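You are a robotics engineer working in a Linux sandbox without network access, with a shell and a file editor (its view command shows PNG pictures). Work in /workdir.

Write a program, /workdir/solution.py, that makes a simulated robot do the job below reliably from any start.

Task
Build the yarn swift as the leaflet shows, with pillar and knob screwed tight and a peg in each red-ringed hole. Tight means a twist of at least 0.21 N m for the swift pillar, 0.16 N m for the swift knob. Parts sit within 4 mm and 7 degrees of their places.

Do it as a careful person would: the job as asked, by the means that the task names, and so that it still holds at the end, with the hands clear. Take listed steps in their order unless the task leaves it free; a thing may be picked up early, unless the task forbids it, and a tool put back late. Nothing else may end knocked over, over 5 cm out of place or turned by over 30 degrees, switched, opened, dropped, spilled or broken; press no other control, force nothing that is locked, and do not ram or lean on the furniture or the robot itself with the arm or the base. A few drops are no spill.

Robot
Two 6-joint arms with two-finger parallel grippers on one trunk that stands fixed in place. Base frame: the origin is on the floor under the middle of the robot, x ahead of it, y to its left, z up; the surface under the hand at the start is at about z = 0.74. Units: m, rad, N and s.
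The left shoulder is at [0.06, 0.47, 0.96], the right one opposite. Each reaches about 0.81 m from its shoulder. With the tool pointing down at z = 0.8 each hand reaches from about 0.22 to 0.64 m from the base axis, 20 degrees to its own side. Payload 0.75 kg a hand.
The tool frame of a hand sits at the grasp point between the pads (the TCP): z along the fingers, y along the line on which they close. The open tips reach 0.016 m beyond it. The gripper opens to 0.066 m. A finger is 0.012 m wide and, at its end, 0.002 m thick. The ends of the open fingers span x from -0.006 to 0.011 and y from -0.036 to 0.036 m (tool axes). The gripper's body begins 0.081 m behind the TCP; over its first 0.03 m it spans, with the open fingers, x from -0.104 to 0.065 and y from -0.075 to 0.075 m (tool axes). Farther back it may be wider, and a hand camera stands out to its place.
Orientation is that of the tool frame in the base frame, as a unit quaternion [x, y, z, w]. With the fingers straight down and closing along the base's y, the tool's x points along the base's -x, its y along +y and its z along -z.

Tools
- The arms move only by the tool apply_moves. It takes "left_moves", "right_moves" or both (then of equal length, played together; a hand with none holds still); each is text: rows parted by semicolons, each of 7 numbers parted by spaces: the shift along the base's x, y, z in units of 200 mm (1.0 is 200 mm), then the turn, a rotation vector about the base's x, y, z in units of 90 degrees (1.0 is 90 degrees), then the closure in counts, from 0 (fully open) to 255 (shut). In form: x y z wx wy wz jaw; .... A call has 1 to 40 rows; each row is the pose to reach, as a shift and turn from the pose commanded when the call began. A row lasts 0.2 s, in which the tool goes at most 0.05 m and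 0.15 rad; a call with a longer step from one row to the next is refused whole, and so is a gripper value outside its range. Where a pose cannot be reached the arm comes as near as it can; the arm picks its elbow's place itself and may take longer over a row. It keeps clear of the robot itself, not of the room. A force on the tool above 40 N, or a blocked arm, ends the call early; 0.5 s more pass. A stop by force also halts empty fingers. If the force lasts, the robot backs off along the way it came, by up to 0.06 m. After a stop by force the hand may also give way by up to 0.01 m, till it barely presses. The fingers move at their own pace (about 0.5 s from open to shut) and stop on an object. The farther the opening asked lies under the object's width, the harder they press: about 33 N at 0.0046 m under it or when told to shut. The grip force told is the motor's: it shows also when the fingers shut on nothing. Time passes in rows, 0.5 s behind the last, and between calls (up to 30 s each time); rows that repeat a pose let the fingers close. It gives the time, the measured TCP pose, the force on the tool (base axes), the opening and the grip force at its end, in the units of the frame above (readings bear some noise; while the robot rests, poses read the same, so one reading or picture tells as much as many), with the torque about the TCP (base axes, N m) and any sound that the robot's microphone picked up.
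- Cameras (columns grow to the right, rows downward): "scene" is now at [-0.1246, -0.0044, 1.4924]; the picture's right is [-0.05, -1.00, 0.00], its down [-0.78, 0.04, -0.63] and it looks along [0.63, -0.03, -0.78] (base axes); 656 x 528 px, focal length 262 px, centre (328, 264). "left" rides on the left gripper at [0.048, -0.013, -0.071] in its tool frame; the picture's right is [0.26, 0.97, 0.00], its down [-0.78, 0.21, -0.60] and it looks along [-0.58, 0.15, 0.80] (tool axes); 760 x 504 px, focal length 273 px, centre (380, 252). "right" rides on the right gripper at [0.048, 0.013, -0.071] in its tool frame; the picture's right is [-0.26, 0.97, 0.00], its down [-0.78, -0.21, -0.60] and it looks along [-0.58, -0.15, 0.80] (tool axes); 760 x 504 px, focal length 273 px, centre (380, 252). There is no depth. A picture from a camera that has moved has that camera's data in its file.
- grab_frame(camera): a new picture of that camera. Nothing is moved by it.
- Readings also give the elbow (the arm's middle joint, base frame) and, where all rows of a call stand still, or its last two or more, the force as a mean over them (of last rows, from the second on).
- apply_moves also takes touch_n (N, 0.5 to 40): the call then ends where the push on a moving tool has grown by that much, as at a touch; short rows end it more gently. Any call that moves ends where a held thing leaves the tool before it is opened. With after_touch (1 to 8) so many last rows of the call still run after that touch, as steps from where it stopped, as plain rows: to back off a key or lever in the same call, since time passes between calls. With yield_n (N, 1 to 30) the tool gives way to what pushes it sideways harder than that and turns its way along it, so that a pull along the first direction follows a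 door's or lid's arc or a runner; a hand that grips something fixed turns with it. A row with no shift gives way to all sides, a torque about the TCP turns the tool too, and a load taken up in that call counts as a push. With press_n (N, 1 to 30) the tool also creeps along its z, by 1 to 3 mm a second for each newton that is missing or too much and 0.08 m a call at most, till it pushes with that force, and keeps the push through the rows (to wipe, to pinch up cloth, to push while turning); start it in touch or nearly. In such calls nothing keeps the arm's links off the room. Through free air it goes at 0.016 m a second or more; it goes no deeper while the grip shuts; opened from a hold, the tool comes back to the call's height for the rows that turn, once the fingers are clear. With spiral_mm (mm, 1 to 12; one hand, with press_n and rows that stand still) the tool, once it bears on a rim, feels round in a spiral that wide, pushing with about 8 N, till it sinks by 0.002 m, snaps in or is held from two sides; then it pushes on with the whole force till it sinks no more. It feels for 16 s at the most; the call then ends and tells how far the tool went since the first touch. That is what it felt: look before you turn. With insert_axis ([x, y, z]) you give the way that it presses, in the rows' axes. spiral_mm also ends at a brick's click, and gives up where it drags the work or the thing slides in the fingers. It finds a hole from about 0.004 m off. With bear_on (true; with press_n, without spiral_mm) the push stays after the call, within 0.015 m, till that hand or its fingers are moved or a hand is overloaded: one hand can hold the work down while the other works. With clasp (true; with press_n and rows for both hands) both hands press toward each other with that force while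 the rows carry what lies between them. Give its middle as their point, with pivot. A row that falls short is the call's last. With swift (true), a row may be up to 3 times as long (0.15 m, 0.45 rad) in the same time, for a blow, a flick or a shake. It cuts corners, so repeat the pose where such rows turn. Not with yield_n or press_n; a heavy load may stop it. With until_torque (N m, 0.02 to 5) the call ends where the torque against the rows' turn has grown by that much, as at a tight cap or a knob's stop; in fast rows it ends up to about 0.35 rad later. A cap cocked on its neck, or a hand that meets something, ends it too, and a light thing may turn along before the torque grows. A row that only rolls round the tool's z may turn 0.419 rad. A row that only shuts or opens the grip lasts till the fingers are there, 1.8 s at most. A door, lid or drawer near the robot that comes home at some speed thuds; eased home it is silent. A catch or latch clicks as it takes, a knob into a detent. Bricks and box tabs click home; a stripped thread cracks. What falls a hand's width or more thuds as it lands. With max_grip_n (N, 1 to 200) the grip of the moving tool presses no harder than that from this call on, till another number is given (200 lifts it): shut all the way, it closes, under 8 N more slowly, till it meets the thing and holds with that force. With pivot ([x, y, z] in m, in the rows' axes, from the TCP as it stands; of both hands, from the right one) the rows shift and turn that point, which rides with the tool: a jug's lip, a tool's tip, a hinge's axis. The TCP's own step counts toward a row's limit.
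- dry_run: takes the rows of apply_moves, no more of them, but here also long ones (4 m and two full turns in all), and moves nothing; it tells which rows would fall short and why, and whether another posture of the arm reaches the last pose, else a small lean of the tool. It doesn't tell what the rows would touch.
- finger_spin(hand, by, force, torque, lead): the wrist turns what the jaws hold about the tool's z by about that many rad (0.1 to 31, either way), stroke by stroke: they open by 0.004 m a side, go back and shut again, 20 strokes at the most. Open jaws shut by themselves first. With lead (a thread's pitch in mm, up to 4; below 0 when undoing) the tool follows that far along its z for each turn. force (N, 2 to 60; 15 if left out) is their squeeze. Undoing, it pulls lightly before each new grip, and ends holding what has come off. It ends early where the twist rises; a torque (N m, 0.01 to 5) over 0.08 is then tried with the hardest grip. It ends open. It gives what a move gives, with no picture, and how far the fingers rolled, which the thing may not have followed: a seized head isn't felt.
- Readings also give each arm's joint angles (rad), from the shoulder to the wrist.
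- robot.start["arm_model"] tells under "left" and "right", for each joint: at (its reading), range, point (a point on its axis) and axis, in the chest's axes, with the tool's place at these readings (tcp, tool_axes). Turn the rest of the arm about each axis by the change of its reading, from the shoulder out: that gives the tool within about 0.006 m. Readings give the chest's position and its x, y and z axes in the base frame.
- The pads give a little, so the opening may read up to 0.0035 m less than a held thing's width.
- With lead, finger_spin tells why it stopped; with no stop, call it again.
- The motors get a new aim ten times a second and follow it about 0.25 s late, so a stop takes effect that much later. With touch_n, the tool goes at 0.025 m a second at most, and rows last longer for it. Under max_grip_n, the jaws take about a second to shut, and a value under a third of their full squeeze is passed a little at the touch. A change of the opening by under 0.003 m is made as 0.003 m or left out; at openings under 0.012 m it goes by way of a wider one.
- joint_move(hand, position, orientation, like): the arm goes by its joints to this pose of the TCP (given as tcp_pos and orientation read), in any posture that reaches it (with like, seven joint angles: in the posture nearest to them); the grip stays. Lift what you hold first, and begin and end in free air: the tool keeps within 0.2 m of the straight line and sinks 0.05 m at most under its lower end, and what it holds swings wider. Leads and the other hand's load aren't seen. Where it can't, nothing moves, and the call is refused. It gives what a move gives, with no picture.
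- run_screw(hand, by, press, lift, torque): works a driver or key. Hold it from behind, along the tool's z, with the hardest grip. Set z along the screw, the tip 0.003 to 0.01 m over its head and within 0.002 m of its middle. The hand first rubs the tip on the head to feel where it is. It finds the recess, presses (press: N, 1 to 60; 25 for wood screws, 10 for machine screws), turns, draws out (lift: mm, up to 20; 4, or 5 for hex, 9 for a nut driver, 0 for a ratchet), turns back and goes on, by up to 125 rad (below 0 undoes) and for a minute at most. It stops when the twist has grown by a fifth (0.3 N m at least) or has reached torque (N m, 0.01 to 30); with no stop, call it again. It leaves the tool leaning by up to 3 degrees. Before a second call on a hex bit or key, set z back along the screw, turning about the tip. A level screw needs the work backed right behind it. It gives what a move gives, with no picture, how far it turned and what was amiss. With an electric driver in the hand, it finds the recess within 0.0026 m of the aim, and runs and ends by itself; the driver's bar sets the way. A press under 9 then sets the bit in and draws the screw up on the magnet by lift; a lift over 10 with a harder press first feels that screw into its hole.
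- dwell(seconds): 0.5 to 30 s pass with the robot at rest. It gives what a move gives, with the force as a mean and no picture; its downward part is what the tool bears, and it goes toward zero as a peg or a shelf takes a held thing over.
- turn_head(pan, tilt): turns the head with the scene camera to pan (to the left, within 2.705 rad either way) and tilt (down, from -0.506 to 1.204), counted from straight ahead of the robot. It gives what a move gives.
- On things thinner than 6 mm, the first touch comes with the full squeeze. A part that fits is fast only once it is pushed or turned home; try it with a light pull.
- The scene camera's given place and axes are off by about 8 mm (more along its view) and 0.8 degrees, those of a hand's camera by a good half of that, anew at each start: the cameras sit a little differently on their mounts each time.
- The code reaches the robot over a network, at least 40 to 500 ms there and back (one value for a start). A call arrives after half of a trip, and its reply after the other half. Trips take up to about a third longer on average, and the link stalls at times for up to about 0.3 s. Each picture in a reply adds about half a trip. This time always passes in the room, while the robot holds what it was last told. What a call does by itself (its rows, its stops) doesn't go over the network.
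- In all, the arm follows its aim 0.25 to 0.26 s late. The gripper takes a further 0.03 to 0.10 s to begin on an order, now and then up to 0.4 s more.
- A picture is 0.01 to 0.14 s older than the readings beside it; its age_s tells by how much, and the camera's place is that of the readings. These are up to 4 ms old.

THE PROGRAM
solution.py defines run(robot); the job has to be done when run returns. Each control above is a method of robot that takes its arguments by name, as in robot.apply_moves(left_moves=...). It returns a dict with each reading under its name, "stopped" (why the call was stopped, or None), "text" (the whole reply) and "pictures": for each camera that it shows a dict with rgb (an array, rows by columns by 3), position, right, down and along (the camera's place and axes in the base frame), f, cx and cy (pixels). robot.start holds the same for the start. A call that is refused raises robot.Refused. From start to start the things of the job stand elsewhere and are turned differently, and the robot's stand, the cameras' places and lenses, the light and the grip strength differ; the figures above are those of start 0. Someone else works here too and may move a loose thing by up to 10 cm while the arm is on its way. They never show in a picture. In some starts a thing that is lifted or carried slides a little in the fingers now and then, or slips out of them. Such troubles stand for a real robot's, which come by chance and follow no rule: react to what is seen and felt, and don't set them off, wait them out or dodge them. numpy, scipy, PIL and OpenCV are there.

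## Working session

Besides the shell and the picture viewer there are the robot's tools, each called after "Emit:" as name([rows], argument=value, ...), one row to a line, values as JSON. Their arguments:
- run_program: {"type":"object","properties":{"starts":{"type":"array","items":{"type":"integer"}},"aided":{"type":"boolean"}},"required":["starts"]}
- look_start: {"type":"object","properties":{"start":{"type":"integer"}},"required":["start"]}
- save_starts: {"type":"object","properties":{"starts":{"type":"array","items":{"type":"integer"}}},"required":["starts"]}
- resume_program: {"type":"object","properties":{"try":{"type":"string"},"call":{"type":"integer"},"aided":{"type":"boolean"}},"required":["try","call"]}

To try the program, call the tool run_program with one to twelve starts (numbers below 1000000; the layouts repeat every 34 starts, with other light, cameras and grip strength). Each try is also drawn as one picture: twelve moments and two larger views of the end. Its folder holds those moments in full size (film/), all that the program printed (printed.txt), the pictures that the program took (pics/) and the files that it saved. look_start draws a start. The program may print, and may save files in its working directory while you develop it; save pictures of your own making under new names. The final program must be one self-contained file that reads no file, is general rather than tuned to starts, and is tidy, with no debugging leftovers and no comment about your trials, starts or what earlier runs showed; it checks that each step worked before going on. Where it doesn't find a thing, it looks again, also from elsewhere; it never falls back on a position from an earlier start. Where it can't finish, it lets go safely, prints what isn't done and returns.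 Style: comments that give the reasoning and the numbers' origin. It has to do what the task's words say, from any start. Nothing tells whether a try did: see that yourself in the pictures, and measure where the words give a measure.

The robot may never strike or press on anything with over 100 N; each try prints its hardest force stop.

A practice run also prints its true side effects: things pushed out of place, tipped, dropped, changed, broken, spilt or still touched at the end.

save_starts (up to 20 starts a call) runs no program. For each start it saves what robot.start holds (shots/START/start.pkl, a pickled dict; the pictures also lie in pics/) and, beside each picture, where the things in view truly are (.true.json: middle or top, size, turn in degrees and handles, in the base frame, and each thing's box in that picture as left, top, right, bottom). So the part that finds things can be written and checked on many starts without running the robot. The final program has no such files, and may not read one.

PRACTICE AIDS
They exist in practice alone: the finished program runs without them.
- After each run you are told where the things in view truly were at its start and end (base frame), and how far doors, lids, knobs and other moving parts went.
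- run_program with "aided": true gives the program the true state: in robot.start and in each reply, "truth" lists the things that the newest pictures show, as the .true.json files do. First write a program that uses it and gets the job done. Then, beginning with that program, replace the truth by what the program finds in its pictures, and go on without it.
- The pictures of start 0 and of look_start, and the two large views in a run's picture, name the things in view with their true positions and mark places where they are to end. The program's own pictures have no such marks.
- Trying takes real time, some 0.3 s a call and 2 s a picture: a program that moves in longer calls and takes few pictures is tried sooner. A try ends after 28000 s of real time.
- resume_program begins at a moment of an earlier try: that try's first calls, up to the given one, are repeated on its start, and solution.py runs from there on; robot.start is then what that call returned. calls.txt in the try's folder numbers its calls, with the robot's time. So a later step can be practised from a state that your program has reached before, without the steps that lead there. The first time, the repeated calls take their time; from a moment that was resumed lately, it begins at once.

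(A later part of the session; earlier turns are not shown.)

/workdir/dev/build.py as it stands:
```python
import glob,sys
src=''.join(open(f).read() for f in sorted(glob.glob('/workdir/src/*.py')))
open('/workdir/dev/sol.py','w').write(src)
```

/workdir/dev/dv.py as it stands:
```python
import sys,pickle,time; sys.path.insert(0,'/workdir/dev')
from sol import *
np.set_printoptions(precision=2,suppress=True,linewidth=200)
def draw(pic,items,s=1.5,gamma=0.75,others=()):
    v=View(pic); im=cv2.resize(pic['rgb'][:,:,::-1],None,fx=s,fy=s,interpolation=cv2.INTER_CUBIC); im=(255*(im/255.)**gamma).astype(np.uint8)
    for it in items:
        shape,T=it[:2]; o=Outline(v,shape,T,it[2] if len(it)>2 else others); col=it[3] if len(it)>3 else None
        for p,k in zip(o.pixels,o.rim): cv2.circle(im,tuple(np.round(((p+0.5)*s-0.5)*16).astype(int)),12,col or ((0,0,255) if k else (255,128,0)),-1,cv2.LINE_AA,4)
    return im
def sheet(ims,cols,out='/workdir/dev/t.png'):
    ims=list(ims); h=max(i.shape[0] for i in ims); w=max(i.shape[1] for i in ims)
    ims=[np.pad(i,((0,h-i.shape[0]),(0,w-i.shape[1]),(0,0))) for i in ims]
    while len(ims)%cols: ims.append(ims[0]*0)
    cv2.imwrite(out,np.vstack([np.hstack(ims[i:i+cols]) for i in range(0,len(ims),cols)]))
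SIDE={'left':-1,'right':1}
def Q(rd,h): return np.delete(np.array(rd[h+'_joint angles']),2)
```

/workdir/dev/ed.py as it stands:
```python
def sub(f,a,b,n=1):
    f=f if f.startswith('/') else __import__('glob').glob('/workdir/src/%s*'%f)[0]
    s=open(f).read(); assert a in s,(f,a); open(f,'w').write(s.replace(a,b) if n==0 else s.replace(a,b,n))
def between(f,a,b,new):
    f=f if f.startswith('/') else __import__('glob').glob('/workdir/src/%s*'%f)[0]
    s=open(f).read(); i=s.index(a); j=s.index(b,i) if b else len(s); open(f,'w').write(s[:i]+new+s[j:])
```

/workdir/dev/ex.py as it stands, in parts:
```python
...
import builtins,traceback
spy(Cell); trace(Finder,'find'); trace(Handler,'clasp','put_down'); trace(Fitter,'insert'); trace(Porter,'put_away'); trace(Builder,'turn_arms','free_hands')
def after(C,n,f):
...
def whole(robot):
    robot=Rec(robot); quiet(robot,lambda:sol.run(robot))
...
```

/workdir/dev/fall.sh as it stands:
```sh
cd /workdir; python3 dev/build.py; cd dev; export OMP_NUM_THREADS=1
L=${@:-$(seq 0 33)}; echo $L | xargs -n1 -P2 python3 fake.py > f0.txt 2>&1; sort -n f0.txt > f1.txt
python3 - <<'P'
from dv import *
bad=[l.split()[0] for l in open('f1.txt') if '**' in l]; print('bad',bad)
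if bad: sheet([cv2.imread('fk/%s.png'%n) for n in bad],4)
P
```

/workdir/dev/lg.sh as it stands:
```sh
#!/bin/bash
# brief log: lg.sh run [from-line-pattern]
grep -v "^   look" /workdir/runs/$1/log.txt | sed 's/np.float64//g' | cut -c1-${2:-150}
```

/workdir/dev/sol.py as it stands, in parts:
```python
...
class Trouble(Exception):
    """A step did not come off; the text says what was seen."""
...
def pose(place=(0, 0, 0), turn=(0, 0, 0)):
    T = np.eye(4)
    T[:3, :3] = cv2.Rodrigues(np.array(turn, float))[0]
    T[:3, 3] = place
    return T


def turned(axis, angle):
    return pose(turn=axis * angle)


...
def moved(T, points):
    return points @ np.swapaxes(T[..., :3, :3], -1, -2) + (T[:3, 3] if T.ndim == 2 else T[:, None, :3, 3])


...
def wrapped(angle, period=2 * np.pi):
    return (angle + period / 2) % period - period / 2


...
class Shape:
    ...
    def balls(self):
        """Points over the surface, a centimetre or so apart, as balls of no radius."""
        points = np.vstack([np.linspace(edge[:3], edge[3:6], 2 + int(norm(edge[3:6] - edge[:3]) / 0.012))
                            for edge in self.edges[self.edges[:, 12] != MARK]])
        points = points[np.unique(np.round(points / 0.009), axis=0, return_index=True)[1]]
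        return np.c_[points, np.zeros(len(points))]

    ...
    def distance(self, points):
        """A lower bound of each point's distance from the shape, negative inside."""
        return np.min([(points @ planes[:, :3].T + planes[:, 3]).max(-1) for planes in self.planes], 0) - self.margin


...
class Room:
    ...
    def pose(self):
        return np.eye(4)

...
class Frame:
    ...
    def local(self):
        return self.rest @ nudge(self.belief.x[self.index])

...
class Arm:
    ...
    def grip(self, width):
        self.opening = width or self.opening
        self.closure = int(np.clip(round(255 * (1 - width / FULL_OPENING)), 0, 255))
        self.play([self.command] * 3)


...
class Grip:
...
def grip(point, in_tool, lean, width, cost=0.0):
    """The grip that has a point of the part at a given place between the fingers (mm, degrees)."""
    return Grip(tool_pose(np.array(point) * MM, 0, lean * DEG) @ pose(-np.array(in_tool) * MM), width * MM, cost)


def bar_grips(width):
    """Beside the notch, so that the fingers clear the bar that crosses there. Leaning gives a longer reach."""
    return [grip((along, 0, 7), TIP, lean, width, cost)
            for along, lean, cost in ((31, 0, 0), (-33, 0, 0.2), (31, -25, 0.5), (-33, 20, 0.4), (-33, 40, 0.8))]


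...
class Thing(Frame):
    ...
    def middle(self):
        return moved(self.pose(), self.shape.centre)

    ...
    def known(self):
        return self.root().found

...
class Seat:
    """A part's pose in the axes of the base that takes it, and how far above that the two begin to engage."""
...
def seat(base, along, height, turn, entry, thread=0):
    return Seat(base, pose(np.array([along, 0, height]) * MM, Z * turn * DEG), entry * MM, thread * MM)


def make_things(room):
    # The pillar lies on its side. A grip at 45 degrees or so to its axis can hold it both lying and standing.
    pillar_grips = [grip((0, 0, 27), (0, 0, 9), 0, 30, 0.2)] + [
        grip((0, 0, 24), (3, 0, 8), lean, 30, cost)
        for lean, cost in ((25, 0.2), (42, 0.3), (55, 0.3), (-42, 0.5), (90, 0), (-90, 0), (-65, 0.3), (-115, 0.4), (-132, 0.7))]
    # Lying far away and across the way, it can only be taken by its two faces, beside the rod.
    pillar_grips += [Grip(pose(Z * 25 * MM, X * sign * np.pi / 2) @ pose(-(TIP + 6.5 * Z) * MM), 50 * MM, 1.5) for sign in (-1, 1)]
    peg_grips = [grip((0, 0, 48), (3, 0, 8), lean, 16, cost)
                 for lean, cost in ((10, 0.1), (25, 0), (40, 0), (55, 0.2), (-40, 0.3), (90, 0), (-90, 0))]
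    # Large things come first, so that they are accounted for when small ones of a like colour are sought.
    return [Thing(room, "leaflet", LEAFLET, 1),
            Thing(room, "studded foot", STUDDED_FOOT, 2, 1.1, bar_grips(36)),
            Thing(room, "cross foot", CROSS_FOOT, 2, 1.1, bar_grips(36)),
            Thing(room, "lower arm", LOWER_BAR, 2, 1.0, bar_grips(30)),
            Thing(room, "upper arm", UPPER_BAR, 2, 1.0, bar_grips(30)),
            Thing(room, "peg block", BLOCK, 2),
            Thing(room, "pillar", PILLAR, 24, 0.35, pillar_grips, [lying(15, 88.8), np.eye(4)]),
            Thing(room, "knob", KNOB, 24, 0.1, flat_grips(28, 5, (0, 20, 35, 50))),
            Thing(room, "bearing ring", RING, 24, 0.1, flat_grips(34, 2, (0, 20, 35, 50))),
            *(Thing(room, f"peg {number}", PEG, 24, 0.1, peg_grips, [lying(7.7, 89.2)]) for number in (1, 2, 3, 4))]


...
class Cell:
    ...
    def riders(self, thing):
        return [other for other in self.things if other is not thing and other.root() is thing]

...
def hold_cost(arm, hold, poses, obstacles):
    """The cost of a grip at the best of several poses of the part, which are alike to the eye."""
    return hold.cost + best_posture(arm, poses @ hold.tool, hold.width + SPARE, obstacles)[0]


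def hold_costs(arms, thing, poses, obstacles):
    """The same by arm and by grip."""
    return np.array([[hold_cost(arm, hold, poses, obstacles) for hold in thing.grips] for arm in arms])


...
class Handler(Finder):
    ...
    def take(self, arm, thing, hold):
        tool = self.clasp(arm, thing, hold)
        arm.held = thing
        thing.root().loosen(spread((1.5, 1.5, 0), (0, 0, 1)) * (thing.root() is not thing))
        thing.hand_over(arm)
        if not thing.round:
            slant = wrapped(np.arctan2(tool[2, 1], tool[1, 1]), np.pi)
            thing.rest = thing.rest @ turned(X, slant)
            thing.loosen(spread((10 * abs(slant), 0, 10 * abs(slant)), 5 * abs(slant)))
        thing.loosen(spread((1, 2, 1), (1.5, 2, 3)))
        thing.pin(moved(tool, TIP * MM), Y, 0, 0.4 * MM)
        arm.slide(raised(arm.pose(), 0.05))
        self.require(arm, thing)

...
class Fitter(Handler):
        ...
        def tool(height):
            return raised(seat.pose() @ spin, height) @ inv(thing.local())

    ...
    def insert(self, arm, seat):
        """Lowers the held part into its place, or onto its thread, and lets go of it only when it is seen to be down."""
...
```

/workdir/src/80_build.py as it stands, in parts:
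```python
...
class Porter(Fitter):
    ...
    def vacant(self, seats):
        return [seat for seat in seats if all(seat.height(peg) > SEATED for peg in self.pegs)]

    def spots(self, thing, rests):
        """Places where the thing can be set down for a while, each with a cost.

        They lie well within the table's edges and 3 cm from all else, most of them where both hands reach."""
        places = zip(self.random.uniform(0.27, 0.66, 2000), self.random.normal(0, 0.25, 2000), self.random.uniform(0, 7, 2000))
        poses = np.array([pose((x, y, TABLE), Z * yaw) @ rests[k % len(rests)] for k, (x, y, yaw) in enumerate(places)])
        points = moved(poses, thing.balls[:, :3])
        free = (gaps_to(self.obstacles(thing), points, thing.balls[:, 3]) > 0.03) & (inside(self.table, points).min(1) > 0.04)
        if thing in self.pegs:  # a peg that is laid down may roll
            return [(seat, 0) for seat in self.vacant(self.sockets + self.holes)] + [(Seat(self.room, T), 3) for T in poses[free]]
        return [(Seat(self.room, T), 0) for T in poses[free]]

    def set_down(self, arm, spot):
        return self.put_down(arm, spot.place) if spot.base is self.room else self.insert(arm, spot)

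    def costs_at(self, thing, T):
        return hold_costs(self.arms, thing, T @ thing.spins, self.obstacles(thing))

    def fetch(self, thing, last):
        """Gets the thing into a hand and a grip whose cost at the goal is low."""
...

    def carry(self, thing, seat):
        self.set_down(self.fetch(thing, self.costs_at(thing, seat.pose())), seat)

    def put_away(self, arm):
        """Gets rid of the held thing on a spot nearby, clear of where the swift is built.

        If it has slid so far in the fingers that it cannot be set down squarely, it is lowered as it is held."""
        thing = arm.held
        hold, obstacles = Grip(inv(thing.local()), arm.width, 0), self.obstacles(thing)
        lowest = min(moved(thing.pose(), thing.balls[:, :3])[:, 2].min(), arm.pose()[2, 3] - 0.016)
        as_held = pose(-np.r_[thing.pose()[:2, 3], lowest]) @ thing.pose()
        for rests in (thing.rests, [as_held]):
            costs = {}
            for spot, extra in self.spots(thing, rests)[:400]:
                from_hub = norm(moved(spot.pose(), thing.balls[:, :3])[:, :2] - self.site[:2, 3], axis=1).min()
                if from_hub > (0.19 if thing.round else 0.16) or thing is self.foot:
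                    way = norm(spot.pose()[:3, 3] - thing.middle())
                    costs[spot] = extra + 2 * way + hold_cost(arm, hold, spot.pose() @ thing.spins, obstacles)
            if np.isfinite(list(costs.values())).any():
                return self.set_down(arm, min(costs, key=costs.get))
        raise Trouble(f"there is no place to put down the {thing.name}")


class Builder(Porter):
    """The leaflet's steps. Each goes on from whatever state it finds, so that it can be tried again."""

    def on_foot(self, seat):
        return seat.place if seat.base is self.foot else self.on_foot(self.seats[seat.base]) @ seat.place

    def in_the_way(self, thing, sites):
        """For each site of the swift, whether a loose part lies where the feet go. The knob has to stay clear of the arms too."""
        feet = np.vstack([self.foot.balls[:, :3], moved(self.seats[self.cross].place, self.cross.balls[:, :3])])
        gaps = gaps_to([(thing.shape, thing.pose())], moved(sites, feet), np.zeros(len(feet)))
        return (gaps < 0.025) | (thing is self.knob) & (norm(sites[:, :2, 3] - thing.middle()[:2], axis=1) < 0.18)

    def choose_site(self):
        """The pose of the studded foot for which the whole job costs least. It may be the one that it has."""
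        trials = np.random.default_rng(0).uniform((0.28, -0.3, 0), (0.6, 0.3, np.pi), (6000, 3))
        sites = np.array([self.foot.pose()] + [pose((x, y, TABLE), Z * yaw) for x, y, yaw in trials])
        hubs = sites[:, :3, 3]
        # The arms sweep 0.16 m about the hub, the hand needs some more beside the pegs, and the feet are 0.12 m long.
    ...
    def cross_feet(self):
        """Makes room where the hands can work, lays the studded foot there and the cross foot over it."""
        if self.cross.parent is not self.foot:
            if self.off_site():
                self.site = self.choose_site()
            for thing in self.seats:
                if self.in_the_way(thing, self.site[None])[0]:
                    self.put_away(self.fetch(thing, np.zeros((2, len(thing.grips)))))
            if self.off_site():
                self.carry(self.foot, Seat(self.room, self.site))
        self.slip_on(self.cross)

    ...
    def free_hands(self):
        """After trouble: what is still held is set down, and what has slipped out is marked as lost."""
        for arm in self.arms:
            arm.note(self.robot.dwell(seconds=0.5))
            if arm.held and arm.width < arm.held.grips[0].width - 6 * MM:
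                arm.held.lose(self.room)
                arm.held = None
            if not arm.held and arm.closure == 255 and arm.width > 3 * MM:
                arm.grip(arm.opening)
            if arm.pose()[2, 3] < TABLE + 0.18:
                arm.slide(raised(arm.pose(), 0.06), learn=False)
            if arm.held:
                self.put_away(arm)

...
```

View /workdir/dev/t.png

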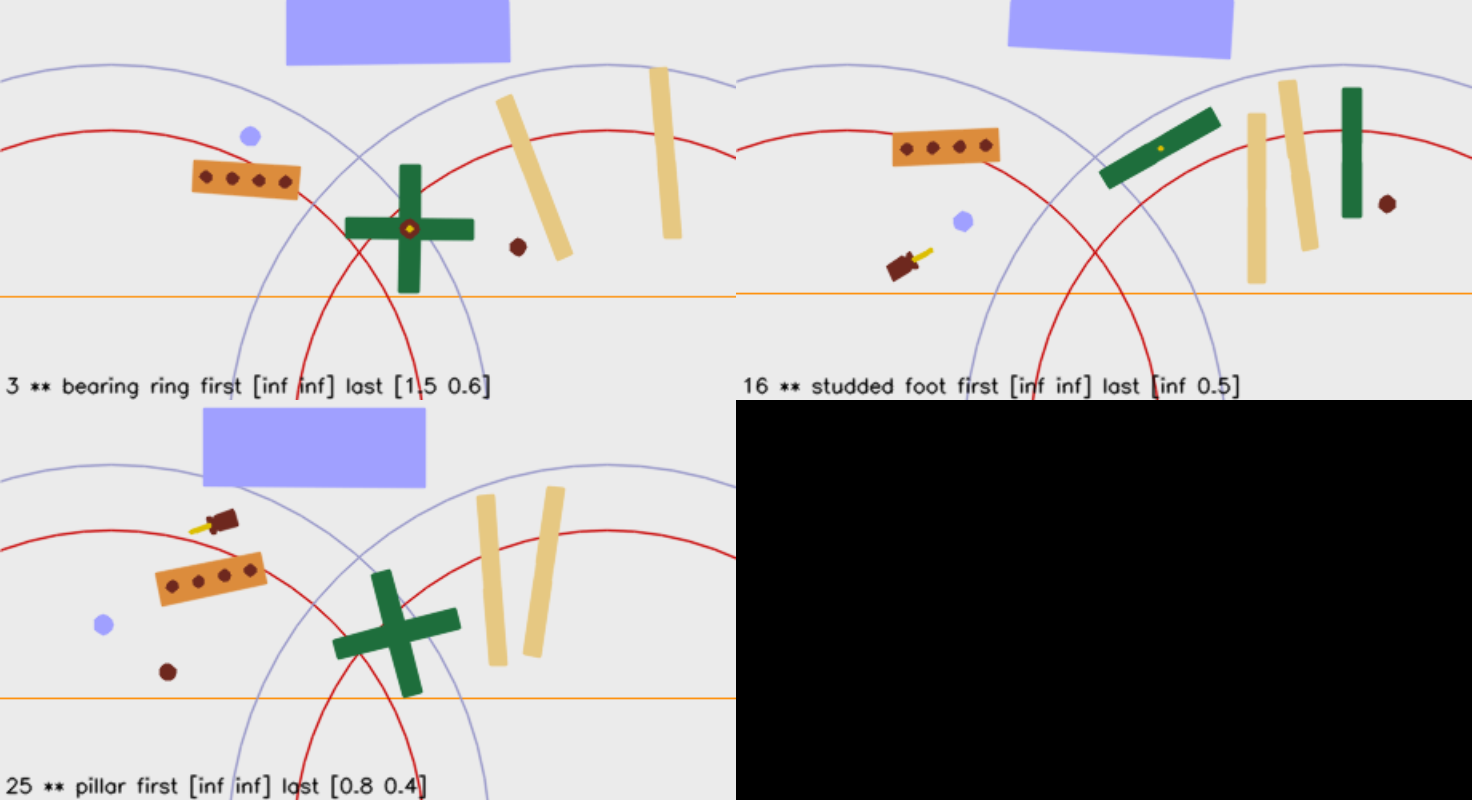

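```bash
cd /workdir && cat > /tmp/e3.py <<'P'
import sys; sys.path.insert(0,'/workdir/dev')
from ed import *
sub('45','''    peg_grips = [''','''    # The same goes for the studded foot, which can then be taken by its stud.
    stud_grips = [Grip(turned(Z, np.pi / 2) @ grip((0, 0, 22), TIP, lean, 6).tool, 6 * MM, 2) for lean in (25, 45)]
    peg_grips = [''')
sub('45','STUDDED_FOOT, 2, 1.1, bar_grips(36))','STUDDED_FOOT, 2, 1.1, bar_grips(36) + stud_grips)')
sub('70','slant = wrapped(np.arctan2(tool[2, 1], tool[1, 1]), np.pi)','slant = np.arcsin(tool[2, 1]) * np.sign(tool[1, 1])')
sub('80','if arm.held and arm.width < arm.held.grips[0].width - 6 * MM:','if arm.held and arm.width < 2 * MM:')
sub('80','''            return [(seat, 0) for seat in self.vacant(self.sockets + self.holes)] + [(Seat(self.room, T), 3) for T in poses[free]]
''','''            seats = self.vacant(self.sockets + self.holes * (self.knob.parent is self.pillar))
            return [(seat, 0) for seat in seats] + [(Seat(self.room, T), 3) for T in poses[free]]
''')
between('80','    def carry(self, thing, seat):','\n\nclass Builder','''    def carry(self, thing, seat):
        self.make_room(thing)
        self.set_down(self.fetch(thing, self.costs_at(thing, seat.pose())), seat)

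    def sidings(self, thing, rests, shunned=()):
        """Spots that are clear of where the swift is built and of the shunned things; near ones cost less."""
        points = [self.site[:3, 3]] * (thing is not self.foot) + [other.middle() for other in shunned]
        return [(spot, extra + 2 * norm(spot.pose()[:3, 3] - thing.middle())) for spot, extra in self.spots(thing, rests)[:400]
                if all(norm((moved(spot.pose(), thing.balls[:, :3]) - point)[:, :2], axis=1).min() > 0.16 + 0.03 * thing.round
                       for point in points)]

    def put_away(self, arm, *shunned):
        """Gets rid of the held thing. If it has slid too far in the fingers to be set down squarely, it is lowered as it is."""
        thing = arm.held
        hold, obstacles = Grip(inv(thing.local()), arm.width, 0), self.obstacles(thing)
        lowest = min(moved(thing.pose(), thing.balls[:, :3])[:, 2].min(), arm.pose()[2, 3] - 0.016)
        as_held = pose(-np.r_[thing.pose()[:2, 3], lowest]) @ thing.pose()
        for rests in (thing.rests, [as_held]):
            costs = {spot: extra + hold_cost(arm, hold, spot.pose() @ thing.spins, obstacles)
                     for spot, extra in self.sidings(thing, rests, shunned)}
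            if np.isfinite(list(costs.values())).any():
                return self.set_down(arm, min(costs, key=costs.get))
        raise Trouble(f"there is no place to put down the {thing.name}")

    def clear_away(self, thing, *shunned):
        costs = [extra + self.costs_at(thing, spot.pose()) for spot, extra in self.sidings(thing, thing.rests, shunned)[:40]]
        self.put_away(self.fetch(thing, np.min(costs or np.zeros((1, 2, len(thing.grips))), 0)), *shunned)

    def make_room(self, thing):
        """Clears away the fewest loose parts that keep the hands from a thing, such as pegs that stand in front of it."""
        def cost(group):
            return 3 * len(group) + hold_costs(self.arms, thing, thing.pose() @ thing.approaches, self.obstacles(thing, *group)).min()

        if cost(()) > 5:
            loose = [other for other in self.things if other is not thing and other.grips and other.known()
                     and other.parent in (self.room, self.block) and not self.riders(other)]
            loose = sorted(loose, key=lambda other: other.shape.distance(moved(inv(other.pose()), thing.middle())))[:4]
            for other in min((group for count in range(5) for group in itertools.combinations(loose, count)), key=cost):
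                self.clear_away(other, thing)
''')
sub('80','''                    self.put_away(self.fetch(thing, np.zeros((2, len(thing.grips)))))
''','''                    self.clear_away(thing)
''')
P
python3 /tmp/e3.py; bash dev/fall.sh 3 16 25 1 15 9; cut -c1-330 dev/f1.txt
```

```text
bad []
1 21s hub [0.5  0.06] -> [ 0.38 -0.  ] Rpillar-65 Lfoot+0 Rcross+0 Rpillar+55(2.2) Lring+0 Rlower+0 Rupper+0 Lknob+0 Lp4+40 Lp1+25 Lp3+25 Lp2+10
3 21s hub [ 0.57 -0.14] -> [ 0.47 -0.09] Rknob+0 Rfoot+0~9 Rcross+0 Lpillar-42 Lp2+55 Lring+20 Rring+20 Rlower+0 Rupper+0 Rknob+0 Lp2+90 Lp3+25 Rp3+25 Lp4+40 Lp1+25
9 20s hub [0.44 0.08] -> [ 0.38 -0.  ] Rlower+0 Lfoot+0 Rcross+0 Lpillar+55 Lring+0 Rlower+0 Rupper+0 Lknob+0 Lp4+40 Lp3+40 Lp2+25 Lp1+25
15 26s hub [ 0.45 -0.11] -> [ 0.39 -0.04] Lpillar+90 Rfoot+0 Rcross+0 Lpillar+90 Lpillar+55 Lring+35 Rlower+0 Rupper+0 Lknob+20 Lp1+40 Lp2+40 Lp4+25 Lp3+25
16 17s hub [ 0.62 -0.12] -> [ 0.47 -0.1 ] Rknob+0 Rfoot+0(2.2) Rcross+0 Lpillar+55 Lring+35 Rlower+0 Rupper+0 Rknob+0 Lp3+10 Rp3+25 Lp1+55 Lp2+40 Lp4+25
25 20s hub [0.55 0.1 ] -> [ 0.46 -0.07] Rlower+0 Lfoot+20 Rcross+0 Lp2+55 Lpillar+42(2.3) Lring+35 Rlower+0 Rupper+0 Lknob+35 Lp2+90 Rp2+25 Lp4+55 Lp3+25 Lp1+25
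```

```bash
cd /workdir && rm -rf runs/031_*/st runs/032_*/st runs/033_*/st && python3 dev/build.py && cat > solution.py <<'P'
import sys; sys.path.insert(0,'/workdir/dev')
from ex import *
def run(robot): whole(robot)
P
sed -i "s/trace(Porter,'put_away')/trace(Porter,'put_away','clear_away')/" dev/ex.py
```

```text
(no output)
```

Emit:
run_program(starts=[35,37,39,41,43,44,47,50,56,59,70,88])

```text
start 35: the program ran to its end; ended at 1093 s after 672 calls; force stops 0; side effects: none; picture: runs/036_start35/film.png
truly, at the start (base frame, m): 
truly, at the end (base frame, m): studded swift foot middle [0.36, -0.031, 0.757], turned -125.0 degrees; cross foot middle [0.361, -0.03, 0.751], turned 145.0 degrees; swift arm middle [0.361, -0.03, 0.83], turned 99.0 degrees; swift arm middle [0.361, -0.03, 0.83], turned -171.0 degrees; yarn peg middle [0.379, -0.143, 0.872], turned -47.0 degrees; yarn peg middle [0.342, 0.082, 0.872], turned -153.0 degrees; yarn peg middle [0.248, -0.048, 0.872], turned 111.0 degrees; yarn peg middle [0.473, -0.013, 0.872], turned 133.0 degrees; swift pillar middle [0.36, -0.031, 0.807], turned -29.0 degrees; swift knob middle [0.36, -0.031, 0.852], turned 18.0 degrees; peg block middle [0.473, 0.301, 0.75], turned -123.0 degrees
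Trouble: the right arm did not get there: stopped in row 20 (right hand): the held thing left the tool; the commanded pose is now the measured one.
The yarn swift is built.

start 37: the program ran to its end; ended at 1056 s after 708 calls; force stops 0; side effects: swift peg3 is still touched; picture: runs/036_start37/film.png
truly, at the start (base frame, m): studded swift foot middle [0.574, -0.142, 0.757], turned 132.0 degrees; cross foot middle [0.557, -0.505, 0.751], turned -3.0 degrees; bearing ring middle [0.643, 0.207, 0.744], turned -27.0 degrees; swift arm middle [0.611, -0.58, 0.749], turned -175.0 degrees; swift arm middle [0.565, -0.331, 0.749], turned 21.0 degrees; yarn peg middle [0.572, 0.28, 0.793], turned -94.0 degrees; yarn peg middle [0.568, 0.231, 0.793], turned -94.0 degrees; yarn peg middle [0.564, 0.181, 0.793], turned -94.0 degrees; yarn peg middle [0.56, 0.131, 0.793], turned -94.0 degrees; swift pillar middle [0.452, 0.328, 0.756], turned 114.0 degrees; swift knob middle [0.343, -0.067, 0.752], turned 122.0 degrees
truly, at the end (base frame, m): studded swift foot middle [0.437, -0.12, 0.757], turned 164.0 degrees; cross foot middle [0.437, -0.12, 0.751], turned -105.0 degrees; swift arm middle [0.437, -0.12, 0.83], turned -152.0 degrees; swift arm middle [0.438, -0.12, 0.83], turned 118.0 degrees; yarn peg middle [0.571, 0.28, 0.793], turned -94.0 degrees; yarn peg middle [0.383, -0.021, 0.957], turned 153.0 degrees; swift pillar middle [0.437, -0.12, 0.807], turned 80.0 degrees; swift knob middle [0.437, -0.12, 0.852], turned 117.0 degrees; peg block middle [0.566, 0.205, 0.75], turned -94.0 degrees
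Trouble: a move of the left arm was refused: it found no way there; nothing moved.
Trouble: the left camera does not show the upper arm where it should be.
Trouble: a move of the left arm was refused: it found no way there; nothing moved.
Trouble: a move of the left arm was refused: it found no way there; nothing moved.
Trouble: a move of the left arm was refused: it found no way there; nothing moved.
Trouble: a move of the left arm was refused: it found no way there; nothing moved.
Trouble: a move of the left arm was refused: it found no way there; nothing moved.
Trouble: the left camera does not show the upper arm where it should be.
Trouble: a move of the left arm was refused: it found no way there; nothing moved.
Trouble: a move of the left arm was refused: it found no way there; nothing moved.
Not done: the pegs put in, the arms' angle checked.

start 39: the program ran to its end; ended at 1141 s after 661 calls; force stops 0; side effects: none; picture: runs/036_start39/film.png
truly, at the start (base frame, m): studded swift foot middle [0.387, -0.013, 0.757], turned 89.0 degrees; cross foot middle [0.462, -0.479, 0.751], turned 20.0 degrees; bearing ring middle [0.302, 0.141, 0.744], turned 3.0 degrees; swift arm middle [0.434, -0.327, 0.749], turned 2.0 degrees; swift arm middle [0.472, -0.384, 0.749], turned 0.0 degrees; yarn peg middle [0.4, 0.383, 0.793], turned -68.0 degrees; yarn peg middle [0.419, 0.336, 0.793], turned -68.0 degrees; yarn peg middle [0.437, 0.29, 0.793], turned -68.0 degrees; yarn peg middle [0.456, 0.243, 0.793], turned -68.0 degrees; swift pillar middle [0.306, 0.346, 0.756], turned -113.0 degrees; swift knob middle [0.454, 0.146, 0.752], turned -117.0 degrees; peg block middle [0.428, 0.313, 0.75], turned -68.0 degrees; leaflet middle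 [0.692, 0.068, 0.873], turned -84.0 degrees
truly, at the end (base frame, m): studded swift foot middle [0.377, -0.038, 0.757], turned 79.0 degrees; cross foot middle [0.377, -0.038, 0.751], turned 169.0 degrees; swift arm middle [0.376, -0.038, 0.83], turned -56.0 degrees; swift arm middle [0.376, -0.038, 0.83], turned 34.0 degrees; yarn peg middle [0.282, -0.102, 0.872], turned -89.0 degrees; yarn peg middle [0.313, 0.057, 0.872], turned -109.0 degrees; yarn peg middle [0.471, 0.025, 0.872], turned -133.0 degrees; yarn peg middle [0.44, -0.132, 0.872], turned 142.0 degrees; swift pillar middle [0.377, -0.038, 0.807], turned 52.0 degrees; swift knob middle [0.377, -0.038, 0.852], turned -137.0 degrees; peg block middle [0.429, 0.313, 0.75], turned -68.0 degrees
Trouble: the left camera does not show the peg 3 where it should be.
The yarn swift is built.

start 41: the program ran to its end; ended at 961 s after 649 calls; force stops 0; side effects: none; picture: runs/036_start41/film.png
truly, at the start (base frame, m): 
truly, at the end (base frame, m): studded swift foot middle [0.383, -0.101, 0.757], turned 127.0 degrees; cross foot middle [0.383, -0.101, 0.751], turned 38.0 degrees; swift arm middle [0.383, -0.102, 0.83], turned 170.0 degrees; swift arm middle [0.383, -0.101, 0.83], turned 80.0 degrees; yarn peg middle [0.363, -0.214, 0.872], turned -47.0 degrees; yarn peg middle [0.495, -0.121, 0.872], turned -43.0 degrees; yarn peg middle [0.403, 0.011, 0.872], turned 36.0 degrees; yarn peg middle [0.27, -0.082, 0.872], turned 134.0 degrees; swift pillar middle [0.383, -0.101, 0.807], turned 54.0 degrees; swift knob middle [0.383, -0.101, 0.852], turned -22.0 degrees; peg block middle [0.512, 0.32, 0.75], turned -64.0 degrees
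The yarn swift is built.

start 43: the program ran to its end; ended at 1117 s after 675 calls; force stops 0; side effects: none; picture: runs/036_start43/film.png
truly, at the start (base frame, m): studded swift foot middle [0.445, 0.078, 0.757], turned -168.0 degrees; cross foot middle [0.567, -0.429, 0.751], turned 4.0 degrees; bearing ring middle [0.308, 0.255, 0.744], turned -18.0 degrees; swift arm middle [0.431, -0.089, 0.749], turned -14.0 degrees; swift arm middle [0.441, -0.301, 0.749], turned 18.0 degrees; yarn peg middle [0.616, 0.309, 0.793], turned -84.0 degrees; yarn peg middle [0.621, 0.259, 0.793], turned -84.0 degrees; yarn peg middle [0.626, 0.21, 0.793], turned -84.0 degrees; yarn peg middle [0.631, 0.16, 0.793], turned -84.0 degrees; swift pillar middle [0.444, 0.191, 0.756], turned -137.0 degrees; swift knob middle [0.517, 0.335, 0.752], turned 165.0 degrees; peg block middle [0.623, 0.235, 0.75], turned -84.0 degrees
truly, at the end (base frame, m): studded swift foot middle [0.357, 0.026, 0.757], turned -120.0 degrees; cross foot middle [0.357, 0.026, 0.751], turned 151.0 degrees; swift arm middle [0.357, 0.026, 0.83], turned -77.0 degrees; swift arm middle [0.357, 0.026, 0.83], turned -166.0 degrees; yarn peg middle [0.246, -0.001, 0.872], turned -71.0 degrees; yarn peg middle [0.331, 0.137, 0.872], turned -87.0 degrees; yarn peg middle [0.468, 0.052, 0.872], turned -170.0 degrees; yarn peg middle [0.382, -0.085, 0.872], turned -133.0 degrees; swift pillar middle [0.357, 0.026, 0.807], turned -174.0 degrees; swift knob middle [0.357, 0.026, 0.852], turned 123.0 degrees
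Trouble: the left camera does not show the peg 3 where it should be.
The yarn swift is built.

start 44: the program ran to its end; ended at 1031 s after 702 calls; force stops 0; side effects: none; picture: runs/036_start44/film.png
truly, at the start (base frame, m): studded swift foot middle [0.414, -0.065, 0.757], turned 57.0 degrees; cross foot middle [0.416, -0.505, 0.751], turned 24.0 degrees; bearing ring middle [0.313, 0.322, 0.744], turned 19.0 degrees; swift arm middle [0.363, -0.237, 0.749], turned -1.0 degrees; swift arm middle [0.49, -0.345, 0.749], turned -1.0 degrees; yarn peg middle [0.4, 0.361, 0.793], turned -75.0 degrees; yarn peg middle [0.413, 0.313, 0.793], turned -75.0 degrees; yarn peg middle [0.426, 0.264, 0.793], turned -75.0 degrees; yarn peg middle [0.439, 0.216, 0.793], turned -75.0 degrees; swift pillar middle [0.525, 0.255, 0.756], turned -82.0 degrees; swift knob middle [0.383, 0.131, 0.752], turned 93.0 degrees; peg block middle [0.419, 0.289, 0.75], turned -75.0 degrees; leaflet middle [0.751, 0.014, 0.873], turned -83.0 degrees
truly, at the end (base frame, m): studded swift foot middle [0.395, -0.093, 0.757], turned 48.0 degrees; cross foot middle [0.395, -0.093, 0.751], turned -42.0 degrees; swift arm middle [0.395, -0.094, 0.83], turned 92.0 degrees; swift arm middle [0.395, -0.094, 0.83], turned 2.0 degrees; yarn peg middle [0.399, -0.207, 0.872], turned -31.0 degrees; yarn peg middle [0.509, -0.089, 0.872], turned -48.0 degrees; yarn peg middle [0.391, 0.021, 0.872], turned -116.0 degrees; yarn peg middle [0.281, -0.098, 0.872], turned 109.0 degrees; swift pillar middle [0.395, -0.093, 0.807], turned -117.0 degrees; swift knob middle [0.395, -0.093, 0.852], turned -10.0 degrees; peg block middle [0.418, 0.29, 0.75], turned -76.0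 degrees
Trouble: the left arm did not get there: stopped in row 9 (left hand): the held thing left the tool; the commanded pose is now the measured one.
Trouble: the left camera does not show the knob where it should be.
The yarn swift is built.

start 47: the program ran to its end; ended at 1462 s after 880 calls; force stops 0; side effects: none; picture: runs/036_start47/film.png
truly, at the start (base frame, m): 
truly, at the end (base frame, m): studded swift foot middle [0.387, -0.09, 0.757], turned -10.0 degrees; cross foot middle [0.387, -0.09, 0.751], turned 81.0 degrees; swift arm middle [0.387, -0.09, 0.83], turned 33.0 degrees; swift arm middle [0.387, -0.09, 0.83], turned 123.0 degrees; yarn peg middle [0.292, -0.152, 0.872], turned -69.0 degrees; yarn peg middle [0.483, -0.027, 0.872], turned -39.0 degrees; yarn peg middle [0.325, 0.006, 0.872], turned 73.0 degrees; yarn peg middle [0.448, -0.186, 0.872], turned 169.0 degrees; swift pillar middle [0.387, -0.09, 0.807], turned -91.0 degrees; swift knob middle [0.387, -0.09, 0.852], turned -164.0 degrees
Trouble: the right arm did not get there: stopped in row 9 (right hand): the held thing left the tool; the commanded pose is now the measured one.
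Trouble: the right arm did not get there: stopped in row 5 (right hand): the held thing left the tool; the commanded pose is now the measured one.
Trouble: the right arm did not get there: stopped in row 9 (right hand): the held thing left the tool; the commanded pose is now the measured one.
Trouble: the left camera does not show the upper arm where it should be.
Trouble: the left camera does not show the upper arm where it should be.
Trouble: the left camera does not show the upper arm where it should be.
Trouble: the left arm did not get there: stopped in row 15 (left hand): the held thing left the tool; the commanded pose is now the measured one.
Trouble: the left camera does not show the upper arm where it should be.
The yarn swift is built.

start 50: the program ran to its end; ended at 1222 s after 809 calls; force stops 0; side effects: none; picture: runs/036_start50/film.png
truly, at the start (base frame, m): studded swift foot middle [0.62, -0.122, 0.757], turned -60.0 degrees; cross foot middle [0.612, -0.485, 0.751], turned 0.0 degrees; bearing ring middle [0.482, 0.251, 0.744], turned 10.0 degrees; swift arm middle [0.526, -0.306, 0.749], turned 0.0 degrees; swift arm middle [0.589, -0.384, 0.749], turned 8.0 degrees; yarn peg middle [0.621, 0.361, 0.793], turned -87.0 degrees; yarn peg middle [0.624, 0.311, 0.793], turned -87.0 degrees; yarn peg middle [0.627, 0.262, 0.793], turned -87.0 degrees; yarn peg middle [0.629, 0.212, 0.793], turned -87.0 degrees; swift pillar middle [0.406, 0.35, 0.756], turned 119.0 degrees; swift knob middle [0.43, -0.106, 0.752], turned 129.0 degrees; peg block middle [0.625, 0.287, 0.75], turned -87.0 degrees
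truly, at the end (base frame, m): studded swift foot middle [0.439, -0.112, 0.757], turned -106.0 degrees; cross foot middle [0.439, -0.111, 0.751], turned -16.0 degrees; swift arm middle [0.439, -0.111, 0.83], turned 117.0 degrees; swift arm middle [0.439, -0.111, 0.83], turned 26.0 degrees; yarn peg middle [0.388, -0.009, 0.872], turned -130.0 degrees; yarn peg middle [0.337, -0.162, 0.872], turned 143.0 degrees; yarn peg middle [0.49, -0.213, 0.872], turned -50.0 degrees; yarn peg middle [0.541, -0.06, 0.872], turned -162.0 degrees; swift pillar middle [0.439, -0.112, 0.807], turned 137.0 degrees; swift knob middle [0.439, -0.112, 0.852], turned 77.0 degrees
Trouble: the right camera does not show the studded foot where it should be.
Trouble: the right camera does not show the studded foot where it should be.
Trouble: the right camera does not show the studded foot where it should be.
Trouble: the lower arm does not go down into its place.
The yarn swift is built.

start 56: the program ran to its end; ended at 1044 s after 692 calls; force stops 0; side effects: none; picture: runs/036_start56/film.png
truly, at the start (base frame, m): 
truly, at the end (base frame, m): studded swift foot middle [0.44, -0.102, 0.757], turned -108.0 degrees; cross foot middle [0.44, -0.101, 0.751], turned -18.0 degrees; swift arm middle [0.44, -0.101, 0.83], turned 119.0 degrees; swift arm middle [0.44, -0.102, 0.83], turned 30.0 degrees; yarn peg middle [0.538, -0.045, 0.872], turned -28.0 degrees; yarn peg middle [0.384, -0.002, 0.872], turned -117.0 degrees; yarn peg middle [0.496, -0.201, 0.872], turned 111.0 degrees; yarn peg middle [0.341, -0.159, 0.872], turned -150.0 degrees; swift pillar middle [0.44, -0.102, 0.807], turned -41.0 degrees; swift knob middle [0.44, -0.102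, 0.852], turned -55.0 degrees
Trouble: the left camera does not show the lower arm where it should be.
The yarn swift is built.

start 59: the program ran to its end; ended at 2384 s after 1598 calls; force stops 0; side effects: none; picture: runs/036_start59/film.png
truly, at the start (base frame, m): 
truly, at the end (base frame, m): studded swift foot middle [0.435, -0.09, 0.757], turned 74.0 degrees; cross foot middle [0.435, -0.089, 0.751], turned 164.0 degrees; bearing ring middle [0.435, -0.089, 0.816], turned 70.0 degrees; swift arm middle [0.436, -0.09, 0.83], turned -65.0 degrees; swift arm middle [0.436, -0.09, 0.83], turned 25.0 degrees; yarn peg middle [0.539, -0.042, 0.872], turned -29.0 degrees; yarn peg middle [0.387, 0.013, 0.872], turned -139.0 degrees; yarn peg middle [0.332, -0.137, 0.872], turned -178.0 degrees; yarn peg middle [0.489, 0.215, 0.79], turned -73.0 degrees; swift pillar middle [0.435, -0.09, 0.807], turned 86.0 degrees; swift knob middle [0.435, -0.09, 0.852], turned 34.0 degrees
Trouble: the right arm did not get there: stopped in row 5 (right hand): the held thing left the tool; the commanded pose is now the measured one.
Trouble: no hand can take the peg 4 where it has to go.
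Trouble: no hand can take the peg 4 where it has to go.
Trouble: no hand can take the peg 4 where it has to go.
Trouble: no hand can take the peg 4 where it has to go.
Trouble: no hand can take the peg 4 where it has to go.
Trouble: no hand can take the peg 4 where it has to go.
Trouble: no hand can take the peg 4 where it has to go.
Trouble: no hand can take the peg 4 where it has to go.
Not done: the pegs put in, the arms' angle checked.

start 70: the program ran to its end; ended at 976 s after 602 calls; force stops 0; side effects: swift peg2 is still touched; swift peg2 does not stay where it was left; picture: runs/036_start70/film.png
truly, at the start (base frame, m): studded swift foot middle [0.425, -0.216, 0.757], turned -14.0 degrees; cross foot middle [0.451, -0.554, 0.751], turned -5.0 degrees; bearing ring middle [0.522, -0.069, 0.744], turned -150.0 degrees; swift arm middle [0.422, -0.411, 0.749], turned 1.0 degrees; swift arm middle [0.453, -0.487, 0.749], turned 3.0 degrees; yarn peg middle [0.414, 0.1, 0.793], turned -125.0 degrees; yarn peg middle [0.386, 0.059, 0.793], turned -125.0 degrees; yarn peg middle [0.357, 0.018, 0.793], turned -125.0 degrees; yarn peg middle [0.329, -0.024, 0.793], turned -125.0 degrees; swift pillar middle [0.631, 0.206, 0.756], turned 158.0 degrees; swift knob middle [0.353, 0.187, 0.752], turned 122.0 degrees; peg block middle [0.372, 0.038, 0.75], turned -125.0 degrees
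truly, at the end (base frame, m): studded swift foot middle [0.409, -0.23, 0.757], turned -16.0 degrees; cross foot middle [0.409, -0.231, 0.751], turned 74.0 degrees; bearing ring middle [0.409, -0.231, 0.816], turned 169.0 degrees; swift arm middle [0.409, -0.231, 0.83], turned 28.0 degrees; swift arm middle [0.409, -0.231, 0.83], turned -62.0 degrees; yarn peg middle [0.413, 0.098, 0.793], turned -125.0 degrees; yarn peg middle [0.385, 0.058, 0.824], turned -119.0 degrees; yarn peg middle [0.356, 0.016, 0.793], turned -125.0 degrees; yarn peg middle [0.328, -0.026, 0.793], turned -125.0 degrees; swift pillar middle [0.409, -0.23, 0.807], turned 137.0 degrees; swift knob middle [0.409, -0.23, 0.852], turned 62.0 degrees; peg block middle [0.37, 0.036, 0.75], turned -125.0 degrees; leaflet middle [0.797, -0.139, 0.873], turned -79.0 degrees
Trouble: the right camera does not show the lower arm where it should be.
Trouble: the right camera does not show the peg block where it should be.
Trouble: the right camera does not show the peg block where it should be.
Trouble: the right camera does not show the peg block where it should be.
Trouble: the right camera does not show the peg block where it should be.
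Trouble: the right camera does not show the peg block where it should be.
Trouble: the right camera does not show the peg block where it should be.
Trouble: the right camera does not show the peg block where it should be.
Trouble: the right camera does not show the peg block where it should be.
Trouble: the right camera does not show the peg block where it should be.
Not done: the pegs put in, the arms' angle checked.

start 88: the program ran to its end; ended at 988 s after 640 calls; force stops 0; side effects: none; picture: runs/036_start88/film.png
truly, at the start (base frame, m): studded swift foot middle [0.361, 0.144, 0.757], turned -113.0 degrees; cross foot middle [0.411, -0.456, 0.751], turned 18.0 degrees; bearing ring middle [0.655, 0.196, 0.744], turned -134.0 degrees; swift arm middle [0.481, -0.192, 0.749], turned 34.0 degrees; swift arm middle [0.479, -0.359, 0.749], turned 3.0 degrees; yarn peg middle [0.525, 0.38, 0.793], turned -90.0 degrees; yarn peg middle [0.525, 0.33, 0.793], turned -90.0 degrees; yarn peg middle [0.524, 0.28, 0.793], turned -90.0 degrees; yarn peg middle [0.524, 0.23, 0.793], turned -90.0 degrees; swift pillar middle [0.582, 0.031, 0.756], turned -121.0 degrees; swift knob middle [0.332, -0.033, 0.752], turned -124.0 degrees; peg block middle [0.525, 0.305, 0.75], turned -90.0 degrees
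truly, at the end (base frame, m): studded swift foot middle [0.362, -0.033, 0.757], turned 48.0 degrees; cross foot middle [0.363, -0.033, 0.751], turned 139.0 degrees; swift arm middle [0.362, -0.033, 0.83], turned -85.0 degrees; swift arm middle [0.362, -0.033, 0.83], turned -175.0 degrees; yarn peg middle [0.475, -0.022, 0.872], turned -52.0 degrees; yarn peg middle [0.351, 0.081, 0.872], turned -134.0 degrees; yarn peg middle [0.248, -0.043, 0.872], turned 108.0 degrees; yarn peg middle [0.373, -0.146, 0.872], turned 134.0 degrees; swift pillar middle [0.362, -0.033, 0.807], turned -158.0 degrees; swift knob middle [0.362, -0.033, 0.852], turned -130.0 degrees; peg block middle [0.523, 0.304, 0.75], turned -90.0 degrees
The yarn swift is built.
```

```bash
cd /workdir; ls runs | tail -13; echo; dev/lg.sh 036_start37 | tail -75
```

```text
035_start42
036_start35
036_start37
036_start39
036_start41
036_start43
036_start44
036_start47
036_start50
036_start56
036_start59
036_start70
036_start88

   regrip #523 right h 1.20 w 25.2 idle 4 yaw 164.8
   stroke None 7 10 11 11 6 14 7 15 10 14 9 13 9 11 13 6 10 12
   regrip #550 right h 0.30 w 25.5 idle 2 yaw 164.7
   stroke None 10 10 8 9 9 10 14 8 10 6 9 9 8 10 13 11 14 12 6 12 9 9 11
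   regrip #581 right h -0.41 w 25.2 idle 4 yaw 164.6
   stroke 0.18 11 7 8 9 13 7 8 9 11 8 13 11 5 9 7 24
   tighten True 32 34
== checkpoint 604 t=909
Done: the knob screwed tight.
>> turn_arms #606 t=912 
>> find #606 t=912 lower arm
   arms at 44.1
== checkpoint 609 t=915
Done: the arms set to their angle.
>> clasp #611 t=918 left peg 3 grip(lean 90 at [-8.  0. 51.])
   shut 14.6 miss [-1.7 -0.1  0.5  5.9  5.5  0. ]
>> insert #621 t=934 left seat(upper arm [388. -23. 824.])
   !! REFUSED after 622 joint_move it found no way there; nothing moved {'hand': 'left', 'position': array([0.4 , 0.  , 1.06]), 'like': array([ 0.91, 
Trouble: a move of the left arm was refused: it found no way there; nothing moved.
>> free_hands #622 t=936 
>> put_away #624 t=940 left
>> put_down #624 t=940 left T[387. 125. 748.] z[ 1.  -0.2  0. ]
>> clasp #635 t=960 left peg 3 grip(lean 90 at [-8.  0. 51.])
   shut 14.6 miss [-0.8 -0.7  0.2 -2.4  3.8  4.4]
>> insert #644 t=974 left seat(upper arm [387. -23. 824.])
Trouble: the left camera does not show the upper arm where it should be.
>> free_hands #648 t=980 
>> put_away #649 t=982 left
>> put_down #649 t=982 left T[388.  83. 748.] z[0.3 0.9 0. ]
   !! REFUSED after 650 joint_move it found no way there; nothing moved {'hand': 'left', 'position': array([0.42, 0.07, 0.91]), 'like': array([0.83, 0
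Trouble: a move of the left arm was refused: it found no way there; nothing moved.
>> free_hands #650 t=985 
>> put_away #651 t=986 left
>> put_down #651 t=986 left T[385.  85. 748.] z[0.8 0.7 0. ]
   !! REFUSED after 651 joint_move it found no way there; nothing moved {'hand': 'left', 'position': array([0.43, 0.06, 0.91]), 'like': array([ 0.83, 
Trouble: a move of the left arm was refused: it found no way there; nothing moved.
>> free_hands #651 t=986 
>> put_away #652 t=988 left
>> put_down #652 t=988 left T[404. 136. 748.] z[0.9 0.5 0. ]
   !! REFUSED after 652 joint_move it found no way there; nothing moved {'hand': 'left', 'position': array([0.45, 0.09, 0.89]), 'like': array([ 0.78, 
Trouble: a move of the left arm was refused: it found no way there; nothing moved.
>> free_hands #652 t=988 
>> put_away #653 t=990 left
>> put_down #653 t=990 left T[384.  81. 748.] z[0.7 0.7 0. ]
   !! REFUSED after 653 joint_move it found no way there; nothing moved {'hand': 'left', 'position': array([0.43, 0.06, 0.91]), 'like': array([ 0.83, 
Trouble: a move of the left arm was refused: it found no way there; nothing moved.
>> free_hands #653 t=990 
>> put_away #654 t=991 left
>> put_down #654 t=991 left T[390. 109. 748.] z[1.  0.3 0. ]
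   !! REFUSED after 654 joint_move it found no way there; nothing moved {'hand': 'left', 'position': array([0.44, 0.07, 0.91]), 'like': array([ 0.82, 
Trouble: a move of the left arm was refused: it found no way there; nothing moved.
>> free_hands #654 t=991 
>> put_away #655 t=993 left
>> put_down #655 t=993 left T[393. 155. 748.] z[ 0.9 -0.5  0. ]
>> find #666 t=1009 studded foot
>> find #669 t=1012 upper arm
>> find #672 t=1015 peg block
>> find #676 t=1021 peg 2
>> find #679 t=1024 peg 3
>> clasp #682 t=1028 left peg 3 grip(lean 90 at [-8.  0. 51.])
   shut 14.6 miss [ 0.4 -0.3  0.2 -0.1 -1.8  3.5]
>> insert #693 t=1044 left seat(upper arm [390. -19. 824.])
Trouble: the left camera does not show the upper arm where it should be.
== checkpoint 697 t=1050
>> free_hands #697 t=1050 
>> put_away #698 t=1052 left
>> put_down #698 t=1052 left T[396.  89. 748.] z[0.6 0.8 0. ]
   !! REFUSED after 699 joint_move it found no way there; nothing moved {'hand': 'left', 'position': array([0.44, 0.07, 0.91]), 'like': array([ 0.81, 
Trouble: a move of the left arm was refused: it found no way there; nothing moved.
>> free_hands #699 t=1054 
>> put_away #700 t=1055 left
>> put_down #700 t=1055 left T[424. 101. 748.] z[0.5 0.9 0. ]
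   !! REFUSED after 700 joint_move it found no way there; nothing moved {'hand': 'left', 'position': array([0.46, 0.08, 0.91]), 'like': array([ 0.78, 
Trouble: a move of the left arm was refused: it found no way there; nothing moved.
Not done: the pegs put in, the arms' angle checked.
```

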